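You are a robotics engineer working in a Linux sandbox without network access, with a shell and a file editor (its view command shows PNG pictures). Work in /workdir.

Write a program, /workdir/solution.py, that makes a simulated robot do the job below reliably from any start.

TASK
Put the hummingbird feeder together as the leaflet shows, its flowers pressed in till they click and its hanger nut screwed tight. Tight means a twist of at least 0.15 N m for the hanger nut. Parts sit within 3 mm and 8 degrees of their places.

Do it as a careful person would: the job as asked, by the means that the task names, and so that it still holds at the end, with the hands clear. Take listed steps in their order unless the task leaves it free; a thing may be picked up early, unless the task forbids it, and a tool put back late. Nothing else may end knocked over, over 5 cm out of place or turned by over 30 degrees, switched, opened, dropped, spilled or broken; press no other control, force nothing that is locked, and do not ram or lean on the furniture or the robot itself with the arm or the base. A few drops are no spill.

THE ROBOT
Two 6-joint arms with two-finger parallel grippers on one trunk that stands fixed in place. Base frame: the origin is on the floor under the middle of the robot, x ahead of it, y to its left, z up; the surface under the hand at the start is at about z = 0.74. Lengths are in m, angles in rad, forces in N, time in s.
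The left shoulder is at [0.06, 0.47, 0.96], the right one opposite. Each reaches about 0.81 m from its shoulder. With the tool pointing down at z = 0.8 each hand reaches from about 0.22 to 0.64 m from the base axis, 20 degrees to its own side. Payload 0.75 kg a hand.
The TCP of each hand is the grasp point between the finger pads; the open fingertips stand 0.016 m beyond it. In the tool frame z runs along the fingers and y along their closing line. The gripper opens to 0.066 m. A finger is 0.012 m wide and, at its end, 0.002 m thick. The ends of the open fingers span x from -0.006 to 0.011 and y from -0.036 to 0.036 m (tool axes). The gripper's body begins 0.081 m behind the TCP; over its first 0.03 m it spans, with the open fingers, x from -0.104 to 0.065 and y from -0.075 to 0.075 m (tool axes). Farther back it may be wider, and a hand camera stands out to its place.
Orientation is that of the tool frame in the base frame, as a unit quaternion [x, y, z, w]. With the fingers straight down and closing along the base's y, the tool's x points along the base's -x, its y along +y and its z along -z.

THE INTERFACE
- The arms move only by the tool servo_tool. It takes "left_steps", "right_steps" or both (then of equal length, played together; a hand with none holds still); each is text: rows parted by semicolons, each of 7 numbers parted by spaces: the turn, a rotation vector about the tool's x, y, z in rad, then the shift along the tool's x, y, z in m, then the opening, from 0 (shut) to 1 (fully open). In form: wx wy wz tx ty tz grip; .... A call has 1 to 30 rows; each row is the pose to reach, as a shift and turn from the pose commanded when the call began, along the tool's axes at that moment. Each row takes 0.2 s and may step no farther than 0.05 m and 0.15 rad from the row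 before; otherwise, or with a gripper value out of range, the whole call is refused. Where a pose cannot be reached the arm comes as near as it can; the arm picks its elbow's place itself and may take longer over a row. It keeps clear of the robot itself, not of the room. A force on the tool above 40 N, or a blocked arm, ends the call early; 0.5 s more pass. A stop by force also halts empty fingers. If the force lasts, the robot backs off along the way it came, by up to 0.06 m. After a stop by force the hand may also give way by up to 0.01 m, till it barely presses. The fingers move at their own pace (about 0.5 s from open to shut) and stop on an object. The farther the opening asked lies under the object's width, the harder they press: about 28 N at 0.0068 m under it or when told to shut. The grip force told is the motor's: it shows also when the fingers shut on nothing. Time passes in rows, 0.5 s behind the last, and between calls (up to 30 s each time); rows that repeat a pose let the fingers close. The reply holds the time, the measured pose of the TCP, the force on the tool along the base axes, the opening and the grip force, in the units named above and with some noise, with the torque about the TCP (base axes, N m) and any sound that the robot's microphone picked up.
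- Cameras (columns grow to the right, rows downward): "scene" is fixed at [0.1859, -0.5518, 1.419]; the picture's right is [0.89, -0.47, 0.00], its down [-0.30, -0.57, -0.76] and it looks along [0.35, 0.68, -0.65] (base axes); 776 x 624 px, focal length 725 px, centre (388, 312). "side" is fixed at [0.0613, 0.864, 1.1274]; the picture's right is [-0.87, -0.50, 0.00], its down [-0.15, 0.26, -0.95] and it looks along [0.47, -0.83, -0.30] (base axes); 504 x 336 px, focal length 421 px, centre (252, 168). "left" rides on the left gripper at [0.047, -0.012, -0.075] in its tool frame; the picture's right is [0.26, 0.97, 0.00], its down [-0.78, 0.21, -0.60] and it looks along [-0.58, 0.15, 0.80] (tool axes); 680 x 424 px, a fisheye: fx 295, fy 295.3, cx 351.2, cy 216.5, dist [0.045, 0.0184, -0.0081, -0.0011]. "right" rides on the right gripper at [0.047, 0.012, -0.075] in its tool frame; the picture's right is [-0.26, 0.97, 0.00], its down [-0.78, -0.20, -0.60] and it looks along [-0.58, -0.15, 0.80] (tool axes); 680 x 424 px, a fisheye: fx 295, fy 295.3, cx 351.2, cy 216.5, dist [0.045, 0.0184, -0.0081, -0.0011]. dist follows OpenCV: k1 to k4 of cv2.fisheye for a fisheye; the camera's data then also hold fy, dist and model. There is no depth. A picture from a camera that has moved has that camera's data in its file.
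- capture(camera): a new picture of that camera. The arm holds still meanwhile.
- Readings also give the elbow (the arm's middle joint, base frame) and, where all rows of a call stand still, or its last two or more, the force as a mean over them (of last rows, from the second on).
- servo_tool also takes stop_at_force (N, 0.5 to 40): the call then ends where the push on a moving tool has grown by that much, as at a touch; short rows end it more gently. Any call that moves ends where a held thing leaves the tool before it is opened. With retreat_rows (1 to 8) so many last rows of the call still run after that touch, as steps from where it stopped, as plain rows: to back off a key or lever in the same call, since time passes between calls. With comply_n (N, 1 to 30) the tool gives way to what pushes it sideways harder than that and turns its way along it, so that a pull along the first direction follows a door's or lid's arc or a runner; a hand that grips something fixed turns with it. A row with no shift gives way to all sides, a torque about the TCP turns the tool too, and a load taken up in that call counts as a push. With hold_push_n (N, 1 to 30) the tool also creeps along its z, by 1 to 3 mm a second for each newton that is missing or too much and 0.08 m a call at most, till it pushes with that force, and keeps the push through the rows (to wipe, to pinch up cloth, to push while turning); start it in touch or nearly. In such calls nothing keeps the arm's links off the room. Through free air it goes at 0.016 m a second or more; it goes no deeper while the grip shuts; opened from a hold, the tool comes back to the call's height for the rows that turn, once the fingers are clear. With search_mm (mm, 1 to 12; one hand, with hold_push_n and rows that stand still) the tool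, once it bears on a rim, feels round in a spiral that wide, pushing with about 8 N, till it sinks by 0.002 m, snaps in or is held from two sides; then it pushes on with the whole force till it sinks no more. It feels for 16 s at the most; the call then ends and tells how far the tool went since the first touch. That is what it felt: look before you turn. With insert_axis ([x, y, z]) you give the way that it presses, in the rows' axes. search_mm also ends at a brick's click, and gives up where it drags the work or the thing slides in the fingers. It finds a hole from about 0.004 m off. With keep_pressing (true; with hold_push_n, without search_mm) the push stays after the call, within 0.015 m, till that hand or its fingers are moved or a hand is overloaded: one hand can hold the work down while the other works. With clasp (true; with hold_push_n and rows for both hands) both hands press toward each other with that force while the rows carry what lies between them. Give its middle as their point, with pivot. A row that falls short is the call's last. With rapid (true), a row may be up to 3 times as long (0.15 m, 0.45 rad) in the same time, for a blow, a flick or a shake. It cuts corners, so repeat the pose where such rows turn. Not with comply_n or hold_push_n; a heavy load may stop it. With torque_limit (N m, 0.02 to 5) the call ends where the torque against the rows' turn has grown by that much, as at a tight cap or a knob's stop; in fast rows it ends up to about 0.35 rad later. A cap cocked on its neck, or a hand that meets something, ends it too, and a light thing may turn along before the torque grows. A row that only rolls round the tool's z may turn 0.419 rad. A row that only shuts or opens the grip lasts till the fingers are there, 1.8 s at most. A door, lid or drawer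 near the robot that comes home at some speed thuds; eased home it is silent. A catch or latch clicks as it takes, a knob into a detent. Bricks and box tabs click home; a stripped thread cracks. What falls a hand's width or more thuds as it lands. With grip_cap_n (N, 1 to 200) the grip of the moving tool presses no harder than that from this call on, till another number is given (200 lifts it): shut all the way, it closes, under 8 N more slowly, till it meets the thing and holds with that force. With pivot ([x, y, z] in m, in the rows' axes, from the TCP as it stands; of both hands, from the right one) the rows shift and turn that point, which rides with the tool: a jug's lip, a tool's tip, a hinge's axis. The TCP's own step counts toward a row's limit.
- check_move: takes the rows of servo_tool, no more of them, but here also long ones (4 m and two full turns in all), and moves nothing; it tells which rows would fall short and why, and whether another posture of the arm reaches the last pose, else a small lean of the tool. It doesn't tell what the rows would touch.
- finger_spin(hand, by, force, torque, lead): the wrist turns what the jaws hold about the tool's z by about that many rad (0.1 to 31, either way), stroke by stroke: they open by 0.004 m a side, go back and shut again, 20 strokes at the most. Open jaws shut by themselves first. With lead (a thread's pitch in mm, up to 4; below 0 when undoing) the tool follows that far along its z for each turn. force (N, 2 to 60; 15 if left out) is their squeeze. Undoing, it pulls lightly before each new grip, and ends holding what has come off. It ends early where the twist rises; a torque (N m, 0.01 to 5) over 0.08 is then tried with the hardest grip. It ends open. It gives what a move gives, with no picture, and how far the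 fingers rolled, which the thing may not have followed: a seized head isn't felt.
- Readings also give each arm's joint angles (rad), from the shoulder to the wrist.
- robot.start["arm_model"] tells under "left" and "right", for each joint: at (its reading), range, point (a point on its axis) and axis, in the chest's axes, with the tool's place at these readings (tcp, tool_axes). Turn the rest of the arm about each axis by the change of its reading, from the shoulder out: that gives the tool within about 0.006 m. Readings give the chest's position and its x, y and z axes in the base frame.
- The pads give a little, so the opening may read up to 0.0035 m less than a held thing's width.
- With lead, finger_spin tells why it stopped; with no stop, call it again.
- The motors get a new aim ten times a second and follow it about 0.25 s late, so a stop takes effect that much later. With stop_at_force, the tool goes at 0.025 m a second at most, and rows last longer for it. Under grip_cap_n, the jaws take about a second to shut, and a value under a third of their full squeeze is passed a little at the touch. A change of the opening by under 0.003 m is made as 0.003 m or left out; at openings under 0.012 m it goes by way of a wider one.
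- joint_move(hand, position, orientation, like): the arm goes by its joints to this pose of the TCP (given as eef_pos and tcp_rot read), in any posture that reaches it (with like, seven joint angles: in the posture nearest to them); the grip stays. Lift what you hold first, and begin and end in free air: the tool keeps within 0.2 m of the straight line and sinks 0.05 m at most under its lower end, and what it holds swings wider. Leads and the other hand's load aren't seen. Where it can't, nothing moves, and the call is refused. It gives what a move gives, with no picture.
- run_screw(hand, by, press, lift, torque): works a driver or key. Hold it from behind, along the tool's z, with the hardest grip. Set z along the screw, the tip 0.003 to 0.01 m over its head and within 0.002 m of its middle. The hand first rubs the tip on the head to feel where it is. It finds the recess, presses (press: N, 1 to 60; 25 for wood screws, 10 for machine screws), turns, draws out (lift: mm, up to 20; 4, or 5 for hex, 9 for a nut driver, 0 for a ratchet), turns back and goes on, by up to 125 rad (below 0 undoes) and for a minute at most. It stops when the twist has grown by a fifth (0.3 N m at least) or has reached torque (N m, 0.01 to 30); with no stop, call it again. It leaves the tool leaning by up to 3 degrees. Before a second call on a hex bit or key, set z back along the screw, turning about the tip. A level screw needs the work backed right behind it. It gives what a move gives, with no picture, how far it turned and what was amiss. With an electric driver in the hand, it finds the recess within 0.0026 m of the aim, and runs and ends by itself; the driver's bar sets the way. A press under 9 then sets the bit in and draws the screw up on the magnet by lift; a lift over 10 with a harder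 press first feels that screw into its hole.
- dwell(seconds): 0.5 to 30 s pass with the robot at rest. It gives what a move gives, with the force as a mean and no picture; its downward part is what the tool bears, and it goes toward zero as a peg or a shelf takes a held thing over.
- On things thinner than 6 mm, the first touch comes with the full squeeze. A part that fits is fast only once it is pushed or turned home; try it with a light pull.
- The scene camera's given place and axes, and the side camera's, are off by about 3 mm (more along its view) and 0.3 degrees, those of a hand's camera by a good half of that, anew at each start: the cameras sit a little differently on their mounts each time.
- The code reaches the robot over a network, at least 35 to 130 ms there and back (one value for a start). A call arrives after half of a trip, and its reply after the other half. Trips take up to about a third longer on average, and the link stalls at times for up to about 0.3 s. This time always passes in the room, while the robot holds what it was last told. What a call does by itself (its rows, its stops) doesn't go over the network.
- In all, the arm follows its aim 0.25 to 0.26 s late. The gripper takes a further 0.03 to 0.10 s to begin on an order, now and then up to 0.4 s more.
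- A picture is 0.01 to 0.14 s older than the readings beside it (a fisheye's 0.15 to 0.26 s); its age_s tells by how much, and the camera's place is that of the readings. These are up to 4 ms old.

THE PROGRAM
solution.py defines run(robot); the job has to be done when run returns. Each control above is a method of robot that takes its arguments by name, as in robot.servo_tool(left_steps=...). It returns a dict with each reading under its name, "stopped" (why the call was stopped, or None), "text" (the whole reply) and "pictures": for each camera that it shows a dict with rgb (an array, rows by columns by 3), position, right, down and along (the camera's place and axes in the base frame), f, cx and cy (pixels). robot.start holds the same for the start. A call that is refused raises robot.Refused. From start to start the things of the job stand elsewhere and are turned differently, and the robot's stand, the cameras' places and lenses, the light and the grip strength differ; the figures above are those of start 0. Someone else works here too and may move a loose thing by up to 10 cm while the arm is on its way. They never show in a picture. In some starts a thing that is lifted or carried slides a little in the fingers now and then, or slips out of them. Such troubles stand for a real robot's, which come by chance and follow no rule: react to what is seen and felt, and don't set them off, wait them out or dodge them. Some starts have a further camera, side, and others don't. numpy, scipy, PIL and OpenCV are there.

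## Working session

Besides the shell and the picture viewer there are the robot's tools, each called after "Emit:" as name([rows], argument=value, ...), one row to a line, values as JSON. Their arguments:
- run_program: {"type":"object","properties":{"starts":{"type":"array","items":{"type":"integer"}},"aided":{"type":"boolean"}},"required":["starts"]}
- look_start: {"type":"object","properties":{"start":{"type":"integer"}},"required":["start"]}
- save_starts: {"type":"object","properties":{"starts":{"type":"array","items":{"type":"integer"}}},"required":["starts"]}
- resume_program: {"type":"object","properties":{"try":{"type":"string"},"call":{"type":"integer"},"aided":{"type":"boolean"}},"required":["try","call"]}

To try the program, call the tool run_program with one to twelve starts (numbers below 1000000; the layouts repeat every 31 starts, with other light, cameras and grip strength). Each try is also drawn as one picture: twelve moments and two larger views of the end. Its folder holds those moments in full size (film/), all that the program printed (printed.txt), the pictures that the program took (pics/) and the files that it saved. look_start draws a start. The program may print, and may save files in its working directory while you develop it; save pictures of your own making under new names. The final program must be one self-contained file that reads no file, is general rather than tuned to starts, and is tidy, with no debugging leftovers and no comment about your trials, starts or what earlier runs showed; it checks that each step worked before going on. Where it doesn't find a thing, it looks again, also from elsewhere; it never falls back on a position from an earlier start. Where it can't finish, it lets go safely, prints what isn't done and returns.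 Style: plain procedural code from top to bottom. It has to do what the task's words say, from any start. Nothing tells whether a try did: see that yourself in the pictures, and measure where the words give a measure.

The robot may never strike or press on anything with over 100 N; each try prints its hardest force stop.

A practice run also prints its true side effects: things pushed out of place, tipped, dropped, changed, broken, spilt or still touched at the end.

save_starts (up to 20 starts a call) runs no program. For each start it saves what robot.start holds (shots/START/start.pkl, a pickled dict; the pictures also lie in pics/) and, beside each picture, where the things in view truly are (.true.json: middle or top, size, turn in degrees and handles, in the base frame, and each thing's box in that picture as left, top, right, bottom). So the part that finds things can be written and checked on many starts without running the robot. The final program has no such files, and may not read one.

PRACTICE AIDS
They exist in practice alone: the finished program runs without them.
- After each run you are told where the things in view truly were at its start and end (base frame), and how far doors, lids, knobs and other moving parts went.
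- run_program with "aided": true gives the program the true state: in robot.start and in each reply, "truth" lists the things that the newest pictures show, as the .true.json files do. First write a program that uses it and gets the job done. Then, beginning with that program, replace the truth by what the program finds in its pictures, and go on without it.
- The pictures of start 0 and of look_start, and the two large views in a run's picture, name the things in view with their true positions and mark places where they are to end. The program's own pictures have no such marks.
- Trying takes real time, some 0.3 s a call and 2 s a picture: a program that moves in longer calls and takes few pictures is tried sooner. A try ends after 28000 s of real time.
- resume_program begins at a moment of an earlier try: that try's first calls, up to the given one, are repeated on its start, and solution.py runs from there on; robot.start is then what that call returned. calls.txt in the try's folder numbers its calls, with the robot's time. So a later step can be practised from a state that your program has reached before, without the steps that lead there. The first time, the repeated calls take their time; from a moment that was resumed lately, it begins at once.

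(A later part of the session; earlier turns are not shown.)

```bash
cd /workdir && wc -l src/*.py && ls runs | tail -20
```

```text
  439 src/a_vision.py
  203 src/b_motion.py
  532 src/c_job.py
  107 src/z_dev.py
 1281 total
017_start1
017_start2
018_start0
019_start0
020_start0
021_start0
022_start0
023_start0
024_start0
025_start0
026_start0
027_start0
028_start1
028_start2
028_start3
028_start4
029_start1
029_start2
029_start4
029_start5
```

```bash
cd /workdir && cat src/c_job.py
```

```text
def roll(hand, angle, step, **options):
    """Turn the tool about its own axis; a positive angle is clockwise from above."""
    count = int(abs(angle) / step) + 1
    return play(hand, [[0, 0, angle * min(k / count, 1), 0, 0, 0] for k in range(1, min(count + 1, 30) + 1)], **options)


def ease(hand):
    """Take the push off the tool."""
    press(hand, 1, 6)
    play(hand, [[0, 0, 0, *np.array(creep_axis(hand, 0.45)) * -0.004]])


def let_go(hand, opening):
    ease(hand)
    set_grip(hand, opening)


def rise(hand, by):
    return move(hand, shifted(tool(hand), UP * by), 0.012)


def park(hand):
    goal = tool_at([0.28, 0.42 * hand["side"], 1.0], 0.0, 0.0)
    if np.linalg.norm(tool(hand)[1] - goal[1]) > 0.04:
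        travel(hand, goal, CLEAR)


def choose_hand(hands, *points):
    """The hand that has the shorter way to the points. The other one gets out of the way."""
    near, *others = sorted(hands, key=lambda hand: flat_distance(points, hand["shoulder"]).max())
    for other in others:
        park(other)
    return near


# ---------------------------------------------------------------- finding the parts

def foot_height(world, kind):
    return TABLE + {"flower": SLOT_FLOOR, "cover": COVER_SEAT * world["covered"]}.get(kind, 0.0)


def look_alikes(world, kind):
    """Places where a patch of that part's colour is something else."""
    return [(world["cover"][1], RADIUS["cover"])] if kind in ("flower", "cup", "nut") and "cover" in world else []


def guesses(hands, world, kind):
    """Where the part may stand: where it was last seen, then what the fixed camera shows, then what the hands find."""
    z, avoid = foot_height(world, kind), look_alikes(world, kind)
    last = world.get(kind, level_pose([0.45, 0.0, z]))
    if kind in world:
        yield last
    for hand in hands:
        park(hand)
    scene = make_view(hands[0]["robot"].capture(camera="scene")["pictures"]["scene"])
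    result = find(scene, kind, z, (0.002, 0.001), last[1], avoid=avoid)
    if result:
        yield levelled(result)
    spots = [np.array([x, y, TABLE]) for x in (0.33, 0.55) for y in (-0.3, -0.1, 0.1, 0.35)]
    for spot in sorted(spots, key=lambda spot: flat_distance(spot, last[1])):
        hand = choose_hand(hands, spot)
        travel(hand, view_pose(hand, spot, 0.22), CLEAR)
        result = find(look(hand), kind, z, (0.02, 0.005), last[1], avoid=avoid)
        if result:
            yield levelled(result)


def locate(hands, world, kind, *targets):
    """Bring a hand over a standing part. Gives the hand and the part's pose as that hand sees it."""
    z = foot_height(world, kind)
    for guess in guesses(hands, world, kind):
        pose = guess
        for _ in range(3):
            aim = pose[1] * [1, 1, 0] + UP * z
            hand = choose_hand(hands, aim, *targets)
            hand["grip"] = 1.0
            travel(hand, view_pose(hand, aim), CLEAR)
            pose = sight(hand, kind, (pose[0], aim), avoid=look_alikes(world, kind))
            if pose is None:
                break
            if flat_distance(pose[1], aim) < 0.06:
                world[kind] = pose[0], pose[1] * [1, 1, 0] + UP * z
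                return hand, pose
    raise Unfinished(f"the {kind} was not found standing on the table")


def survey(hands, world):
    """Calibrate both hand cameras and get a first idea of where the parts are."""
    for hand in hands:
        travel(hand, tool_at([0.33, 0.02 + 0.24 * hand["side"], 0.99], 0.0, 0.0), CLEAR)
        calibrate_mount(hand, look(hand))
    scene = make_view(hands[0]["robot"].capture(camera="scene")["pictures"]["scene"])
    for kind in ("cover", "dish", "holder", "cup", "nut"):
        result = find(scene, kind, TABLE, (0.002, 0.001), avoid=look_alikes(world, kind))
        if result:
            world[kind] = levelled(result)
    locate(hands, world, "holder")
    ends = place(world["holder"], [[k * SLOT_PITCH, 0, SLOT_FLOOR] for k in (-2, 2)])
    world["flower"] = level_pose(max(ends, key=lambda end: end[1]))


def site_cost(hands, world, points):
    """How bad the places are for the feeder: it should stand free, within easy reach of both hands."""
    things = [*place(world["holder"], segment([-0.11, 0, 0], [0.11, 0, 0], 12)[0])]
    things += [world[kind][1] for kind in ("cup", "nut") if kind in world]
    room = flat_distance(points[:, None], np.array(things)).min(1)
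    if "cover" in world:
        room = np.minimum(room, flat_distance(points, world["cover"][1]) - 0.06)
    reach_left, reach_right = (flat_distance(points, hand["shoulder"]) for hand in hands)
    return reach_right + 2 * np.maximum(0, reach_left - 0.54) + 2 * np.maximum(0, 0.15 - room)


def choose_site(hands, world):
    grid = np.stack(np.meshgrid(np.arange(0.305, 0.46, 0.005), np.arange(-0.01, 0.25, 0.005), [TABLE]), -1).reshape(-1, 3)
    return grid[np.argmin(site_cost(hands, world, grid))]


# ---------------------------------------------------------------- picking up and putting down

def is_holding(hand):
    return hand["grip"] == 0 and read(hand, "gripper_width") > 0.002


def plan_grasp(hand, kind, part, target):
    """The tool's axes for a grasp that is easy both at the part and at its target."""
    options = []
    for tilt in np.arange(0, 41, 2.5) * DEG:
        there = min(strain(hand, tool_at(target, outward(hand, target) + yaw * hand["side"], tilt)) for yaw in (0.3, 0.8))
        for yaw in np.arange(-60, 61, 10) * DEG:
            pose = tool_at(part[1] + UP * GRASP_HEIGHT[kind], outward(hand, part[1]) + yaw, tilt)
            cost = strain(hand, pose) + there + 4 * (tilt - GRASP_TILT[kind]) ** 2 + 0.2 * (yaw - 0.3 * hand["side"]) ** 2
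            if kind == "nut":
                cost += 2 * max(0.0, abs(pose[0][:, 1] @ part[0][:, 0]) - 0.3) ** 2
            options.append((cost, pose[0]))
    return min(options, key=lambda option: option[0])[1]


def reach(hand, kind, part, axes):
    """Bring the open fingers round the part, looking at each step. Gives its pose, or None if it has gone."""
    def grasp_pose(back):
        return axes, part[1] + UP * GRASP_HEIGHT[kind] - axes @ (PINCH + UP * back)

    hand["grip"] = OPENING[kind] / 0.066
    move(hand, grasp_pose(0.075), 0.02)
    for back in (0.028, 0.0, 0.0):
        seen = sight(hand, kind, part, within=0.02)
        if seen is None or flat_distance(seen[1], part[1]) > 0.025:
            return None
        part = seen
        if back:
            move(hand, grasp_pose(back), 0.015, 1)
        elif not descend(hand, grasp_pose(0.0), PINCH, 0.0015):
            return None
    return part


def refit(hand, kind, view):
    """Measure how the part lies in the fingers, in which it may have slid. Tells whether it was recognised."""
    shape = "free flower" if kind == "flower" else kind
    now = tool(hand)
    guess, pivot = compose(now, hand["grasped"]), place(now, PINCH)
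    slack = (0.03, 0.1, 0.003, 0.002) if kind == "cover" else (0.004, 0.1, 0.002, 0.0002)
    best = fit(view, shape, guess, slack, (10, 6, 4, 3, 2, 2), pivot)
    if best["score"] < 0.55:
        for angle, drop in ((0.0, 0.0), (-0.2, 0.0), (0.2, 0.0), (0.0, 0.007)):
            swing = turn(now[0][:, 1] * angle)
            start = swing @ guess[0], pivot + swing @ (guess[1] - pivot) - UP * drop
            other = fit(view, shape, start, (0.12, 0.2, 0.008, 0.008), (22, 16, 10, 6, 4, 3, 2, 2), pivot)
            slid = np.linalg.norm(other["pose"][1] - guess[1]) > 0.004 or best["score"] < 0.4
            best = other if slid and other["score"] > best["score"] + 0.08 else best
    if best["score"] > 0.35:
        hand["held"] = compose(invert(now), best["pose"])
    return best["score"] > 0.35


def pick(hands, world, kind, target):
    """Find the part and lift it. Gives the hand that holds it."""
    for _ in range(5):
        hand, part = locate(hands, world, kind, target)
        part = reach(hand, kind, part, plan_grasp(hand, kind, part, target))
        if part is not None:
            hand["held"] = compose(invert(tool(hand)), part)
            hand["held"][1][1] -= place(hand["held"], UP * GRASP_HEIGHT[kind])[1]
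            hand["grasped"], hand["source"] = hand["held"], part[1]
            width = set_grip(hand, 0.0)
            if abs(width - WIDTH[kind]) < 0.15 * WIDTH[kind] + 0.002:
                rise(hand, 0.035)
                if is_holding(hand) and (refit(hand, kind, look(hand)) or kind == "flower"):
                    return hand
                if is_holding(hand):
                    sink(hand)
            set_grip(hand, OPENING[kind])
        move(hand, shifted(tool(hand), tool(hand)[0][:, 2] * -0.05), 0.015)
    raise Unfinished(f"the {kind} could not be picked up")


def held_pose(hand):
    return compose(tool(hand), hand["held"])


def holding_at(hand, position, yaw):
    """The tool's pose that has the held part level at that position."""
    return compose(level_pose(position, yaw), invert(hand["held"]))


def plan_yaw(hand, position, yaws=np.arange(0, 360, 10) * DEG):
    """Of the part's possible yaws at that position, the one that is easiest for the arm."""
    def cost(yaw):
        pose = holding_at(hand, position, yaw)
        return strain(hand, pose) + 0.3 * wrap(bearing(-pose[0][:, 0]) - outward(hand, position) - 0.4 * hand["side"]) ** 2
    return min(yaws, key=cost)


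def carry(hand, position, yaw, clearance):
    """Take the held part to the position, with its foot that far over the table on the way."""
    pose = holding_at(hand, position, yaw)
    travel(hand, pose, TABLE + clearance + pose[1][2] - position[2])
    return is_holding(hand)


def sink(hand):
    """Let the tool creep down till it or what it holds rests on something."""
    for _ in range(8):
        before, holding = hand["pose"][1][2], is_holding(hand)
        press(hand, 3, 10, 0.12)
        if before - hand["pose"][1][2] < 0.006 or holding != is_holding(hand):
            break


def put_down(hand, position, clearance):
    yaw = plan_yaw(hand, position)
    if carry(hand, position + UP * 0.02, yaw, clearance):
        descend(hand, holding_at(hand, position + UP * 0.008, yaw), hand["held"][1], 0.004)
        if is_holding(hand):
            sink(hand)
            ease(hand)
    set_grip(hand, 0.066)
    rise(hand, 0.05)


def lower_onto(hand, seat, yaw, touch):
    """Lower the held part to just over the height at which it would touch if it missed, then let it sink.

    Tells whether it has gone in.
    """
    descend(hand, holding_at(hand, seat + UP * (touch + 0.003), yaw), hand["held"][1], 0.0008)
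    if is_holding(hand):
        sink(hand)
    return is_holding(hand) and -0.008 < held_pose(hand)[1][2] - seat[2] < min(0.55 * touch, 0.012)


def misses(hand, size):
    """Sideways offsets for one try after the other."""
    return np.array([[0, 0, 0], [0, 0, 0], [-1, 0, 0], [1, 0, 0], [0, 1, 0], [0, -1, 0]]) @ arm_plane(hand).T * size


# ---------------------------------------------------------------- the steps of the leaflet

def bring_dish(hands, world):
    """Stand the dish where both hands can work on it."""
    for _ in range(5):
        site = choose_site(hands, world)
        if "dish" in world and flat_distance(world["dish"][1], site) < 0.03:
            dish = locate(hands, world, "dish")[1]
            here, best = site_cost(hands, world, np.array([dish[1], site]))
            if here < best + 0.05 and dish[1][0] > 0.275:
                return
        hand = pick(hands, world, "dish", site + UP * GRASP_HEIGHT["dish"])
        put_down(hand, site, 0.06)
        world["dish"] = level_pose(site)
    raise Unfinished("the dish could not be brought within reach")


def fit_cover(hands, world):
    """The cover hides the rod from the hand that holds it. So that hand sights the rod beforehand, from the
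    very pose it will come back to, and the other hand watches that the dish stays where it is."""
    left, right = hands
    touch = ROD_TOP - COVER_SEAT - 0.0067
    for _ in range(4):
        bring_dish(hands, world)
        park(right)
        facing = outward(left, world["dish"][1]) + 0.4
        travel(left, tool_at(world["dish"][1] + UP * 0.135, facing, 0.0), CLEAR)
        dish = sight(left, "dish", world["dish"])
        if dish is None:
            continue
        sighted = left["tilt"], left["lift"]
        seat = dish[1] + UP * COVER_SEAT
        pick([left], world, "cover", seat + UP * 0.1)
        left["tilt"], left["lift"] = sighted
        yaw = min(np.arange(0, 360, 2) * DEG, key=lambda yaw: abs(wrap(bearing(-holding_at(left, seat, yaw)[0][:, 0]) - facing)))
        if not carry(left, seat + UP * (touch + 0.045), yaw, 0.13):
            continue
        side = heading(outward(right, seat) + 0.25)
        travel(right, tool_at(dish[1] - 0.2 * side + UP * 0.18, bearing(side), 0.3), CLEAR)
        watched = sight(dict(right), "dish", dish)
        park(right)
        if watched is not None and flat_distance(watched[1], dish[1]) < 0.04:
            for offset in misses(left, 0.005)[1:]:
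                refit(left, "cover", look(left))
                if lower_onto(left, seat + offset, yaw, touch):
                    world["cover"], world["covered"] = level_pose(seat, yaw), True
                    let_go(left, 0.066)
                    rise(left, 0.075)
                    return
                if not is_holding(left):
                    break
                move(left, holding_at(left, seat + UP * (touch + 0.025), yaw), 0.01)
        if is_holding(left):
            put_down(left, left["source"], 0.13)
    raise Unfinished("the cover is not on the rod")


def seat_of(world, kind, port=0):
    """The position of a seated part's foot, and the yaws that it may have there."""
    cover = world["cover"]
    if kind == "flower":
        yaws = bearing(cover[0][:, 0]) + np.arange(5) * FIFTH
        return place(cover, heading(port * FIFTH) * PORT_RADIUS + UP * SEAT[kind]), yaws
    return cover[1] + UP * SEAT[kind], np.arange(0, 360, 10) * DEG


def note_feeder(world, before, cover):
    """Take the cover's new pose, with the ports numbered as before."""
    yaw = bearing(before[0][:, 0])
    world["cover"] = level_pose(cover[1], yaw + wrap(bearing(cover[0][:, 0]) - yaw, FIFTH))


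def see_feeder(hand, world, view):
    cover = sight(hand, "cover", world["cover"], without(view, "yellow"))
    if cover is not None:
        note_feeder(world, world["cover"], cover)
        aim_view(hand, view)
    return cover is not None


def inspect(hands, world, *targets):
    """Look at the feeder from above. Gives the hand and its view."""
    before = world["cover"]
    hand, cover = locate(hands, world, "cover", *targets)
    note_feeder(world, before, cover)
    return hand, aim_view(hand, hand["view"])


def is_seated(view, world, kind, port=0):
    seat, yaws = seat_of(world, kind, port)
    result = fit_any_yaw(view, kind, level_pose(seat, yaws[0]), (0.001, 0.3, 0.003, 0.002), (8, 6, 4, 3, 2, 2))
    return result["score"] > 0.42 and flat_distance(result["pose"][1], seat) < 0.006


def hover(hand, world, kind, port):
    """Bring the held part close over its seat, by what the camera shows on the way. Gives the seat and the yaw."""
    touch = TOUCH[kind] - SEAT[kind]
    seat, yaws = seat_of(world, kind, port)
    yaw = plan_yaw(hand, seat, yaws)
    distance = 0.0 if flat_distance(held_pose(hand)[1], seat) < 0.02 else 0.05
    for _ in range(6):
        axis = holding_at(hand, seat, yaw)[0][:, 2]
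        position = seat + UP * (touch + 0.025)
        if distance:
            position = position + axis / axis[2] * max(distance, TABLE + 0.13 - position[2])
        if not carry(hand, position, yaw, 0.13 if distance else 0.0):
            return None
        view, before = look(hand), seat
        seen = see_feeder(hand, world, view)
        refit(hand, kind, view)
        seat, yaws = seat_of(world, kind, port)
        yaw = min(yaws, key=lambda other: abs(wrap(other - yaw)))
        if seen and not distance and flat_distance(seat, before) < 0.012:
            return seat, yaw
        distance = min(distance + 0.05, 0.15) if not seen else 0.05 * (flat_distance(seat, before) > 0.04)
    raise Unfinished("the feeder is not to be seen")


def press_home(hand, is_in):
    """Press a flower till it clicks, feeling for the hole if it stands on the port's collar."""
    for force, feel in ((17, not is_in), (20, False), (26, False)):
        if not hand["clicked"] and is_holding(hand):
            press(hand, force, 5, 0.0, search_mm=5) if feel else press(hand, force, 8)
    return hand["clicked"]


def insert(hand, world, kind, port=0):
    """Put the held part into its place on the cover and let go. Tells whether that is done; if not, the hand is empty."""
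    touch = TOUCH[kind] - SEAT[kind]
    for offset in misses(hand, 0.0025):
        found = hover(hand, world, kind, port)
        if found is None:
            return False
        seat, yaw = found
        hand["clicked"] = False
        done = is_in = lower_onto(hand, seat + offset, yaw, touch)
        if kind == "flower":
            done = press_home(hand, is_in)
            is_in = done or held_pose(hand)[1][2] - seat[2] < 0.55 * touch
        if is_in or not is_holding(hand):
            let_go(hand, OPENING[kind])
            rise(hand, 0.05)
            return done
        ease(hand)
        rise(hand, 0.02)
    raise Unfinished(f"the {kind} would not go into its place")


def push_flower(hand, world, port):
    """Press a flower that stands loose in its port with the fingertips. Tells whether it clicked."""
    tips = np.array([0.004, 0.0, 0.016])
    top = seat_of(world, "flower", port)[0] + UP * FLOWER_TOP
    axes = view_pose(hand, top, 0.016)[0]
    hand["grip"], hand["clicked"] = 0.017 / 0.066, False
    move(hand, (axes, top - axes @ (tips + UP * 0.06)), 0.02)
    if see_feeder(hand, world, look(hand)):
        top = seat_of(world, "flower", port)[0] + UP * FLOWER_TOP
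        move(hand, (axes, top + UP * 0.025 - axes @ tips), 0.015)
        descend(hand, (axes, top + UP * 0.004 - axes @ tips), tips)
        sink(hand)
        for force in (18, 26):
            if not hand["clicked"]:
                press(hand, force)
        ease(hand)
    rise(hand, 0.06)
    return hand["clicked"]


def fit_flowers(hands, world):
    inspect(hands, world, world["flower"][1])
    ports = sorted(range(5), key=lambda port: -flat_distance(seat_of(world, "flower", port)[0], hands[1]["shoulder"]))
    for port in ports:
        for _ in range(3):
            seat = seat_of(world, "flower", port)[0]
            hand = pick(hands, world, "flower", seat + UP * GRASP_HEIGHT["flower"])
            if insert(hand, world, "flower", port):
                break
            hand, view = inspect(hands, world, seat)
            if is_seated(view, world, "flower", port):
                if not any(push_flower(hand, world, port) for _ in range(2)):
                    print("A flower is in its port, but no click was heard.")
                break
        else:
            raise Unfinished("a flower keeps slipping")
    view = inspect(hands, world)[1]
    if not all(is_seated(view, world, "flower", port) for port in ports):
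        print("Not all of the flowers are seen in their ports.")


def fit_on_rod(hands, world, kind):
    for _ in range(3):
        hand = pick(hands, world, kind, seat_of(world, kind)[0] + UP * GRASP_HEIGHT[kind])
        if insert(hand, world, kind) or is_seated(inspect(hands, world)[1], world, kind):
            return
    raise Unfinished(f"the {kind} is not on the rod")


def turn_to(hand, facing, angle):
    """Roll the tool till its yaw lies that far from the facing."""
    roll(hand, wrap(bearing(-tool(hand)[0][:, 0]) - facing - angle / 2) - angle / 2, 0.35)


def measure_nut(hand, nut, facing):
    """The nut's pose from two views half a turn apart, which ends with the wrist wound back. None if it isn't seen."""
    eyes, shoulders = [], []
    for angle in (-np.pi / 2, np.pi / 2):
        if abs(wrap(bearing(-tool(hand)[0][:, 0]) - facing - angle)) > 0.7:
            turn_to(hand, facing, angle)
        view = look(hand)
        result = fit_any_yaw(view, "nut", nut, (0.001, 0.3, 0.004, 0.002), (14, 10, 6, 4, 3, 2, 2))
        if result["score"] < 0.33:
            return None
        nut = levelled(result)
        eyes.append(view["eye"])
        shoulders.append(nut[1] + UP * NUT_BODY)
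    return nut[0], crossing(eyes, shoulders) - UP * NUT_BODY


def screw_nut(hands, world):
    """Run the nut down by its ring in half turns, then tighten it. The push keeps the dish from turning along."""
    hand = choose_hand(hands, world["cover"][1])
    facing = outward(hand, world["cover"][1])
    tips, turned, nut = UP * 0.016, 0.0, None
    for _ in range(30):
        if nut is None:
            hand["grip"] = OPENING["ring"] / 0.066
            travel(hand, tool_at(seat_of(world, "nut")[0] + UP * 0.085, facing, 0.0, tips), CLEAR + 0.02)
            see_feeder(hand, world, look(hand))
            nut = level_pose(seat_of(world, "nut")[0])
            move(hand, tool_at(nut[1] + UP * 0.06, facing, 0.0, tips), 0.01)
        nut = measure_nut(hand, nut, facing)
        if nut is None:
            continue
        angle = wrap(bearing(nut[0][:, 0]) - facing - 0.6, np.pi) + 0.6
        goal = tool_at(nut[1] + UP * GRASP_HEIGHT["ring"], facing + angle, 0.0, tips)
        turn_to(hand, facing, angle)
        error = tool(hand)[1] - goal[1]
        if error[2] < 0.006 and (error[2] < -0.0015 or flat_distance(error, 0.0) > 0.0015):
            move(hand, shifted(goal, UP * 0.012), 0.01)
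        descend(hand, goal, tips)
        set_grip(hand, 0.0)
        push = 6 if turned < 2 * np.pi else 12
        press(hand, push, 5)
        before = read(hand, "joint angles")[6]
        resists = roll(hand, angle + np.pi / 2, 0.25, hold_push_n=push, torque_limit=0.1)["stopped"]
        turned += read(hand, "joint angles")[6] - before
        tight = False
        if resists and turned > 6 * np.pi:
            press(hand, 25)
            tight = "torque" in (roll(hand, 0.85, 0.03, hold_push_n=25, torque_limit=TWIST)["stopped"] or "")
        let_go(hand, OPENING["ring"])
        if tight:
            rise(hand, 0.06)
            return
    raise Unfinished("the nut is not tight")


def run(robot):
    hands = [make_hand(robot, name) for name in ("left", "right")]
    world = {"covered": False}
    try:
        survey(hands, world)
        fit_cover(hands, world)
        fit_flowers(hands, world)
        fit_on_rod(hands, world, "cup")
        fit_on_rod(hands, world, "nut")
        screw_nut(hands, world)
        print("The feeder is put together.")
    except (Unfinished, robot.Refused) as trouble:
        print("Not done:", trouble)
    for hand in hands:
        if is_holding(hand):
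            put_down(hand, hand["source"], 0.14)
        park(hand)
```

```bash
cd /workdir && cat src/b_motion.py && cat src/z_dev.py && cat build.sh
```

```text
# ---------------------------------------------------------------- the hands

def make_hand(robot, name):
    """All that is known of a hand. Its read pose is corrected by a tilt and a lift that pictures tell."""
    hand = {"robot": robot, "name": name, "side": 1 if name == "left" else -1, "grip": 1.0, "tilt": np.zeros(3), "lift": 0.0,
            "slack": np.zeros(3), "clicked": False}
    hand["shoulder"] = np.array(robot.start["chest position"]) + [0.06, 0.47 * hand["side"], 0.0]
    note(hand, robot.start)
    hand["given mount"] = hand["mount"] = compose(invert(hand["pose"]), camera_pose(robot.start["pictures"][name]))
    return hand


def read(hand, key):
    return np.array(hand["reading"][hand["name"] + "_" + key], float)


def note(hand, reading):
    hand["reading"] = reading
    hand["pose"] = Rotation.from_quat(read(hand, "tcp_rot")).as_matrix(), read(hand, "eef_pos")
    return reading


def arm_plane(hand):
    return turn(UP * bearing(read(hand, "elbow") - hand["shoulder"]))


def tool(hand):
    return turn(arm_plane(hand) @ hand["tilt"]) @ hand["pose"][0], hand["pose"][1] + UP * hand["lift"]


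def tool_at(point, yaw, tilt, grasp=PINCH):
    """The tool's pose with its grasp point there, the fingers leaning toward the yaw by the tilt."""
    axes = turn(UP * yaw) @ turn([0, -tilt, 0]) @ np.diag([-1.0, 1.0, -1.0])
    return axes, np.asarray(point) - axes @ grasp


def shifted(pose, by):
    return pose[0], pose[1] + by


def wrist(hand, pose):
    return pose[1] - 0.2 * pose[0][:, 2] - hand["shoulder"]


def arm_angles(hand, pose):
    """The turn of the shoulder, its dip and the bend of the elbow."""
    w = wrist(hand, pose)
    half = np.arccos(min(np.linalg.norm(w) / 0.606, 0.999))
    return np.array([bearing(w), -np.arcsin(unit(w)[2]) - half, 2 * half])


def strain(hand, pose):
    """How awkward a pose is: over 1 the arm is nearly stretched or the wrist nearly straight."""
    span, angles = np.linalg.norm(wrist(hand, pose)), arm_angles(hand, pose)
    forearm = heading(angles[0]) * np.cos(angles[1] + angles[2]) - UP * np.sin(angles[1] + angles[2])
    return (max(0.0, span - 0.55) / 0.04) ** 2 + (max(0.0, 0.75 - lean(pose[0][:, 2], forearm)) / 0.45) ** 2


def outward(hand, point):
    return bearing(np.asarray(point) - hand["shoulder"])


def view_pose(hand, point, distance=0.17):
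    """An easy pose in which the fingers point at the point from that distance."""
    options = [(strain(hand, pose) + (tilt - 0.15) ** 2 + 0.3 * yaw ** 2, pose)
               for tilt in np.arange(0, 40, 3) * DEG for yaw in np.array([0, 20, 40]) * DEG * hand["side"]
               for pose in [tool_at(point, outward(hand, point) + yaw, tilt, UP * distance / np.cos(tilt))]]
    return min(options, key=lambda option: option[0])[1]


def play(hand, rows, **options):
    """Run the rows. A joint that has moved is left at that edge of its friction's dead band."""
    before = arm_angles(hand, hand["pose"])
    text = "; ".join(" ".join(f"{value:.5f}" for value in (*row, hand["grip"])) for row in rows)
    reply = note(hand, hand["robot"].servo_tool(**{hand["name"] + "_steps": text}, **options))
    moved = arm_angles(hand, hand["pose"]) - before
    hand["slack"] = np.where(abs(moved) > 0.003, DEAD_BAND * np.sign(moved), hand["slack"])
    hand["clicked"] |= "snap" in reply["text"] or "click" in reply["text"]
    return reply


def take_up(hand, wanted):
    """The extra joint turns that cross the friction's dead band, and the row that makes them."""
    extra = np.where(abs(wanted) > 0.0015, DEAD_BAND * np.sign(wanted) - hand["slack"], 0.0)
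    axes, position = hand["pose"]
    across = arm_plane(hand)[:, 1]
    joints = (UP, hand["shoulder"]), (across, hand["shoulder"]), (across, read(hand, "elbow"))
    twists = [np.concatenate([axis @ axes, np.cross(axis, position - point) @ axes]) for axis, point in joints]
    return extra, extra @ twists


def move(hand, pose, step=0.03, rest=0, **options):
    """Go straight to the pose. The rows count from where the tool is read, which takes up the arm's sag."""
    while True:
        start, now = hand["pose"], tool(hand)
        way = np.concatenate([turn_vector(now[0].T @ pose[0]), (pose[1] - now[1]) @ start[0]])
        count = int(max(np.linalg.norm(way[:3]) / 0.11, np.linalg.norm(way[3:]) / step)) + 1
        rows = [way * min(k / count, 1) for k in range(1, min(count + rest, 30) + 1)]
        wanted = arm_angles(hand, compose(start, (turn(rows[-1][:3]), rows[-1][3:]))) - arm_angles(hand, start)
        extra, row = take_up(hand, wanted)
        hand["slack"] = np.clip(hand["slack"] + wanted + extra, -DEAD_BAND, DEAD_BAND)
        reply = play(hand, np.array(rows) + row, **options)
        if count <= 30 or reply["stopped"]:
            return not reply["stopped"]


def descend(hand, pose, point, sideways=0.001, creep=0.0007, tries=10):
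    """Lower a point of the tool to its place in that pose, in steps that each also put it right sideways.

    The tool never goes back up on the way, so that the shoulder's friction keeps its side.
    """
    for _ in range(tries):
        error = place(pose, point) - place(tool(hand), point)
        there = flat_distance(error, 0.0) < sideways
        if error[2] > -0.001 and (there or error[2] > 0.001):
            break
        drop = max(creep, -error[2] * (0.7 if there else 0.5), -error[2] - 0.012)
        if not move(hand, shifted(pose, UP * (-error[2] - drop)), 0.01, 1):
            return False
    return True


def set_grip(hand, width, **options):
    hand["grip"] = float(np.clip(width / 0.066, 0, 1))
    play(hand, [np.zeros(6)] * 3, **options)
    return float(read(hand, "gripper_width"))


def travel(hand, pose, height):
    """Go to the pose by way of that height."""
    start = tool(hand)
    stops = [shifted(p, UP * (height - p[1][2])) for p in (start, pose) if p[1][2] < height - 0.01]
    return all(move(hand, stop, 0.025) for stop in stops + [pose])


# ---------------------------------------------------------------- looking

def look(hand):
    time.sleep(0.4)
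    hand["view"] = view = make_view(hand["robot"].capture(camera=hand["name"])["pictures"][hand["name"]])
    hand["pose"] = compose((view["axes"], view["eye"]), invert(hand["given mount"]))
    return aim_view(hand, view)


def aim_view(hand, view):
    pose = tool(hand)
    view["axes"], view["eye"] = compose(pose, hand["mount"])
    view["pivot"] = pose[1]
    return view


def calibrate_mount(hand, view):
    """Find how the camera sits on the hand from the edges of the open fingers."""
    own = dict(view, axes=hand["mount"][0], eye=hand["mount"][1], hidden=np.zeros_like(view["hidden"]))
    result = fit(own, "fingers", level_pose(np.zeros(3)), (0.003, 0.003, 0.0015, 0.002), (16, 12, 8, 5, 3, 2, 2), own["eye"])
    if result["score"] > 0.4:
        hand["mount"] = compose(invert(result["pose"]), hand["mount"])
    aim_view(hand, view)


def levelled(result):
    return result["guess"][0] @ turn(UP * result["change"][2]), result["guess"][1] + result["change"][3:]


def correct(hand, view, result):
    """A big part that stands level at a known height tells how the hand is off. Gives the part's pose."""
    hand["tilt"] = hand["tilt"] - arm_plane(hand).T @ (result["change"][:3] * [1, 1, 0])
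    hand["lift"] -= result["change"][5]
    aim_view(hand, view)
    return shifted(levelled(result), -UP * result["change"][5])


def sight(hand, kind, expected, view=None, within=0.14, avoid=()):
    """Where the hand's camera sees a standing part that is expected at about that pose; None if it doesn't."""
    view = look(hand) if view is None else view
    big = kind in ("dish", "cover")
    doubt = (0.04 if big else 0.001, 0.004)
    slack, windows = (doubt[0], 0.3, 0.03, doubt[1]), search_windows(view, kind, expected[1])
    result = fit(view, kind, expected, slack, windows, view["pivot"])
    if result["score"] < 0.65 or not is_sane(result, doubt):
        others = [fit_any_yaw(view, kind, expected, slack, windows, view["pivot"]),
                  find(view, kind, expected[1][2], doubt, expected[1], within, avoid)]
        result = max((other for other in others if other and is_sane(other, doubt) and other["score"] > 0.42),
                     key=lambda other: other["score"], default=None)
    if not result:
        return None
    return correct(hand, view, result) if big else levelled(result)


def without(view, colour):
    """The view with everything of that colour taken as hidden."""
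    return dict(view, hidden=np.maximum(view["hidden"], cv2.dilate(colour_mask(view, colour), np.ones((3, 3)))))


def creep_axis(hand, inward):
    return [round(float(v), 4) for v in hand["pose"][0].T @ unit(-UP - inward * arm_plane(hand)[:, 0])]


def press(hand, force, rows=8, inward=0.45, **options):
    """Creep down till the tool pushes with that force. The soft arm pushes straight down if it aims a little inward."""
    return play(hand, [np.zeros(6)] * rows, hold_push_n=force, insert_axis=creep_axis(hand, inward), **options)


# ================================================================ DEV ONLY
import pickle as _pk, time as _time, traceback as _tb
np.set_printoptions(precision=1, suppress=True, linewidth=170)
_LOG, _VIEWS, _TRUTH = [], [], {}
_N = [0]
_print = print
_OUT = []
def print(*a, **k):
    import io; b = io.StringIO(); _print(*a, file=b, **k); _OUT.append(b.getvalue())
    t = b.getvalue()
    if globals().get('VERBOSE') or not t.startswith(('#', '  ', '==')) or 'left the tool' in t or 'FAILED' in t or 'push_flower' in t: _print(t[:300] if 'Traceback' not in t else t, end='' if t[:300].endswith('\n') else '\n')
class _Proxy:
    def __init__(s, r): s._r = r; s.start = r.start; s.Refused = r.Refused; s._note('start', {}, r.start)
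    def _note(s, k, a, d):
        for c, p in d.get('pictures', {}).items(): p['tag'] = '%03d_%s' % (_N[0], c)
        e = {x: v for x, v in d.items() if x != 'pictures'}
        e['pics'] = {c: {x: v for x, v in p.items() if x != 'rgb'} for c, p in d.get('pictures', {}).items()}
        _LOG.append((k, a, e))
        if d.get('truth'):
            _TRUTH.clear()
            for t in d['truth']: _TRUTH.setdefault(t['name'], []).append(t)
        extra = [l for l in d.get('text', '').split('\n') if not l.startswith(('clock', 'left_', 'right_', 'chest', 'truth')) and 'joints allow' not in l]
        if k not in ('start', 'capture') and (d.get('stopped') or any(extra)): print('   [%d %s] %s' % (_N[0], k, ' | '.join(extra)[:400]))
    def __getattr__(s, k):
        def f(**a):
            d = getattr(s._r, k)(**a); _N[0] += 1; s._note(k, a, d); return d
        return f
_make_view, _fit = make_view, fit
def make_view(picture):
    v = _make_view(picture); v['dev'] = {'rgb': picture['rgb'], 'tag': picture.get('tag'), 'fits': {}}; _VIEWS.append(v['dev']); return v
def fit(view, kind, guess, *a, **k):
    r = _fit(view, kind, guess, *a, **k)
    fits = view['dev']['fits']; uv0 = pixels(view, r['pose'][1]); key = (kind, int(uv0[0] // 60), int(uv0[1] // 60)) if kind == 'flower' else kind
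    if key not in fits or fits[key]['score'] < r['score'] + 0.03:
        pts, ac, off, found, shown = measure_edges(view, kind, r['pose'], 2)
        fits[key] = {'score': r['score'], 'uv': pixels(view, pts), 'ok': found & (abs(off) < 1), 'shown': shown, 'kind': kind, 'pose': r['pose'], 'cam': (view['axes'], view['eye'])}
    return r
def tr(name, near=None):
    ts = _TRUTH.get(name, [])
    if near is not None: ts = sorted(ts, key=lambda t: np.linalg.norm(np.array(t['centre']) - near))[:1]
    return ' '.join('%s c%s foot%.3f yaw%.0f tilt%s' % (name, t['centre'], t['foot_top_z'][0], t['yaw'], t['tilt']) for t in ts)
def st(hand, tag=''):
    p = tool(hand)
    print('#%d %s %s t%.0f tcp%s tilt%s lift%.1f F%s w%.1f' % (_N[0], tag, hand['name'], hand['reading']['clock'], p[1] * 1e3, hand['tilt'] / DEG, hand['lift'] * 1e3, read(hand, 'contact_force'), read(hand, 'gripper_width') * 1e3))
def save_state(name, hands, world):
    _pk.dump(([{k: v for k, v in h.items() if k not in ('robot', 'view')} for h in hands], world), open(name + '.pkl', 'wb')); print('== state', name, 'at call', _N[0])
def load_state(path, robot):
    hands, world = _pk.load(open(path, 'rb'))
    for h in hands:
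        h['robot'] = robot; h.setdefault('slack', np.zeros(3)); h.setdefault('clicked', False)
        if 'left_eef_pos' in robot.start: note(h, robot.start)
        else: note(h, h['reading'])
    return hands, world
_NAMES = {'dish': 'feeder dish', 'cover': 'feeder cover', 'cup': 'ant moat cup', 'nut': 'hanger nut', 'flower': 'flower port', 'holder': 'flower holder'}
_KIND = [None]
def _true(kind, near):
    ts = sorted(_TRUTH.get(_NAMES[kind], []), key=lambda t: np.linalg.norm(np.array(t['centre']) - near))
    return ts[0] if ts else None
def _tstr(kind, near):
    t = _true(kind, near)
    return 'true none' if not t else 'true %s tilt%s' % (np.array([*t['centre'][:2], t['foot_top_z'][0]]) * 1e3, t['tilt'])
def _wrap(name, after, before=None):
    if name not in globals(): return
    f = globals()[name]
    def g(*a, **k):
        if before: before(*a, **k)
        r = f(*a, **k); after(r, *a, **k); return r
    globals()[name] = g
def _score(kind):
    return ' '.join('%.2f' % f['score'] for f in _VIEWS[-1]['fits'].values() if f['kind'].endswith(kind))
def _rel(hand, kind, seat):
    """estimated and true offset of the held part from its seat, in the arm's plane"""
    p = held_pose(hand); A = arm_plane(hand); t = _true(kind, p[1]); c = _true('dish' if kind == 'cover' else 'cover', seat)
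    s = 'est %s tilt %.1f' % ((p[1] - seat) @ A * 1e3, lean(p[0][:, 2]) / DEG)
    if t and c:
        q = np.array(c['centre'])
        if kind == 'flower': q = min(q + heading((c['yaw'] - 18) * DEG + np.arange(5) * FIFTH) * PORT_RADIUS, key=lambda x: flat_distance(x, t['centre']))
        d = np.array(t['centre']) - q; d[2] = t['foot_top_z'][0] - seat[2]
        s += ' true %s tilt %s ERR %s %s' % (d @ A * 1e3, t['tilt'], kind, (p[1] - seat - d) @ A * 1e3)
    return s
_wrap('locate', lambda r, hands, world, kind, *a: print('#%d locate %s %s %s sc %s %s lift %.1f tilt %s' % (_N[0], kind, r[0]['name'], r[1][1] * 1e3, _score(kind), _tstr(kind, r[1][1]), r[0]['lift'] * 1e3, r[0]['tilt'][:2] / DEG)))
_wrap('is_seated', lambda r, view, world, kind, port=0: print('   seated?', kind, port, r, _score(kind)))
_wrap('push_flower', lambda r, *a: print('#%d push_flower' % _N[0], r))
_wrap('reach', lambda r, hand, kind, part, axes: print('#%d  reach %s tilt %.0f %s sc %s' % (_N[0], kind, lean(-axes[:, 2]) / DEG, 'FAILED' if r is None else place(invert(tool(hand)), r[1] + UP * GRASP_HEIGHT[kind]) * 1e3, _score(kind))))
def _refit_before(hand, kind, view=None): hand['dev held'] = hand['grasped']; _KIND[0] = kind
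_wrap('refit', lambda r, hand, kind, view=None: print('#%d  refit %s w%.1f %s d%s rot%s sc %s / cover %s' % (_N[0], kind, read(hand, 'gripper_width') * 1e3, r, (hand['held'][1] - hand['dev held'][1]) * 1e3, turn_vector(hand['held'][0] @ hand['dev held'][0].T) / DEG, _score(kind), _score('cover'))), _refit_before)
_wrap('lower_onto', lambda r, hand, seat, yaw, touch: print('#%d  lowered %s %s end %s' % (_N[0], _KIND[0], r, (held_pose(hand)[1] - seat) @ arm_plane(hand) * 1e3)), lambda hand, seat, yaw, touch: print('#%d  hover %s' % (_N[0], _rel(hand, _KIND[0], seat))))
def _yaws():
    y = [(_true(k, 0) or {}).get('yaw', np.nan) for k in ('nut', 'dish')]
    return 'rel %.0f dish %.0f' % (wrap(y[0] - y[1], 360), y[1])
def _roll_after(r, hand, angle, step, **o):
    if o: print('#%d   roll %.2f j7 %.2f z%.1f Fz %.1f Tz %.2f w%.1f g%.0f' % (_N[0], angle, read(hand, 'joint angles')[6], tool(hand)[1][2] * 1e3, read(hand, 'contact_force')[2], read(hand, 'torque')[2], read(hand, 'gripper_width') * 1e3, read(hand, 'gripper_force')))
_wrap('roll', _roll_after)
_wrap('measure_nut', lambda r, hand, nut, facing: print('#%d  nut %s sc %s %s %s' % (_N[0], None if r is None else '%s yaw %.0f/%s' % (r[1] * 1e3, bearing(r[0][:, 0]) / DEG % 180, (_true('nut', 0) or {}).get('yaw', 0) % 180), _score('nut'), _tstr('nut', nut[1]), _yaws())))
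for _n in ('survey', 'fit_cover', 'fit_flowers', 'fit_on_rod', 'screw_nut'):
    _wrap(_n, lambda r, hands, world, *a, _n=_n: (world.__setitem__('dev stage', _n + ''.join(a)), save_state(_n + ''.join(a), hands, world)))
_run = run
def run(robot):
    try:
        p = _Proxy(robot); _run(p)
        if robot.start.get('truth'): p.capture(camera='scene'); print('END', _yaws())
    except Exception: print(_tb.format_exc())
    _pk.dump(_LOG, open('log.pkl', 'wb'))
    _pk.dump([{k: v for k, v in d.items() if k != 'rgb'} for d in _VIEWS], open('fits.pkl', 'wb'))
    open('dev.txt', 'w').write(''.join(_OUT))
#!/bin/sh
# ./build.sh final | ./build.sh [job file]
cd /workdir
if [ "$1" = final ]; then cat src/a_vision.py src/b_motion.py src/c_job.py > solution.py
else cat src/a_vision.py src/b_motion.py ${@:-src/c_job.py} src/z_dev.py > solution.py; fi
python3 -m py_compile solution.py && wc -l solution.py
```

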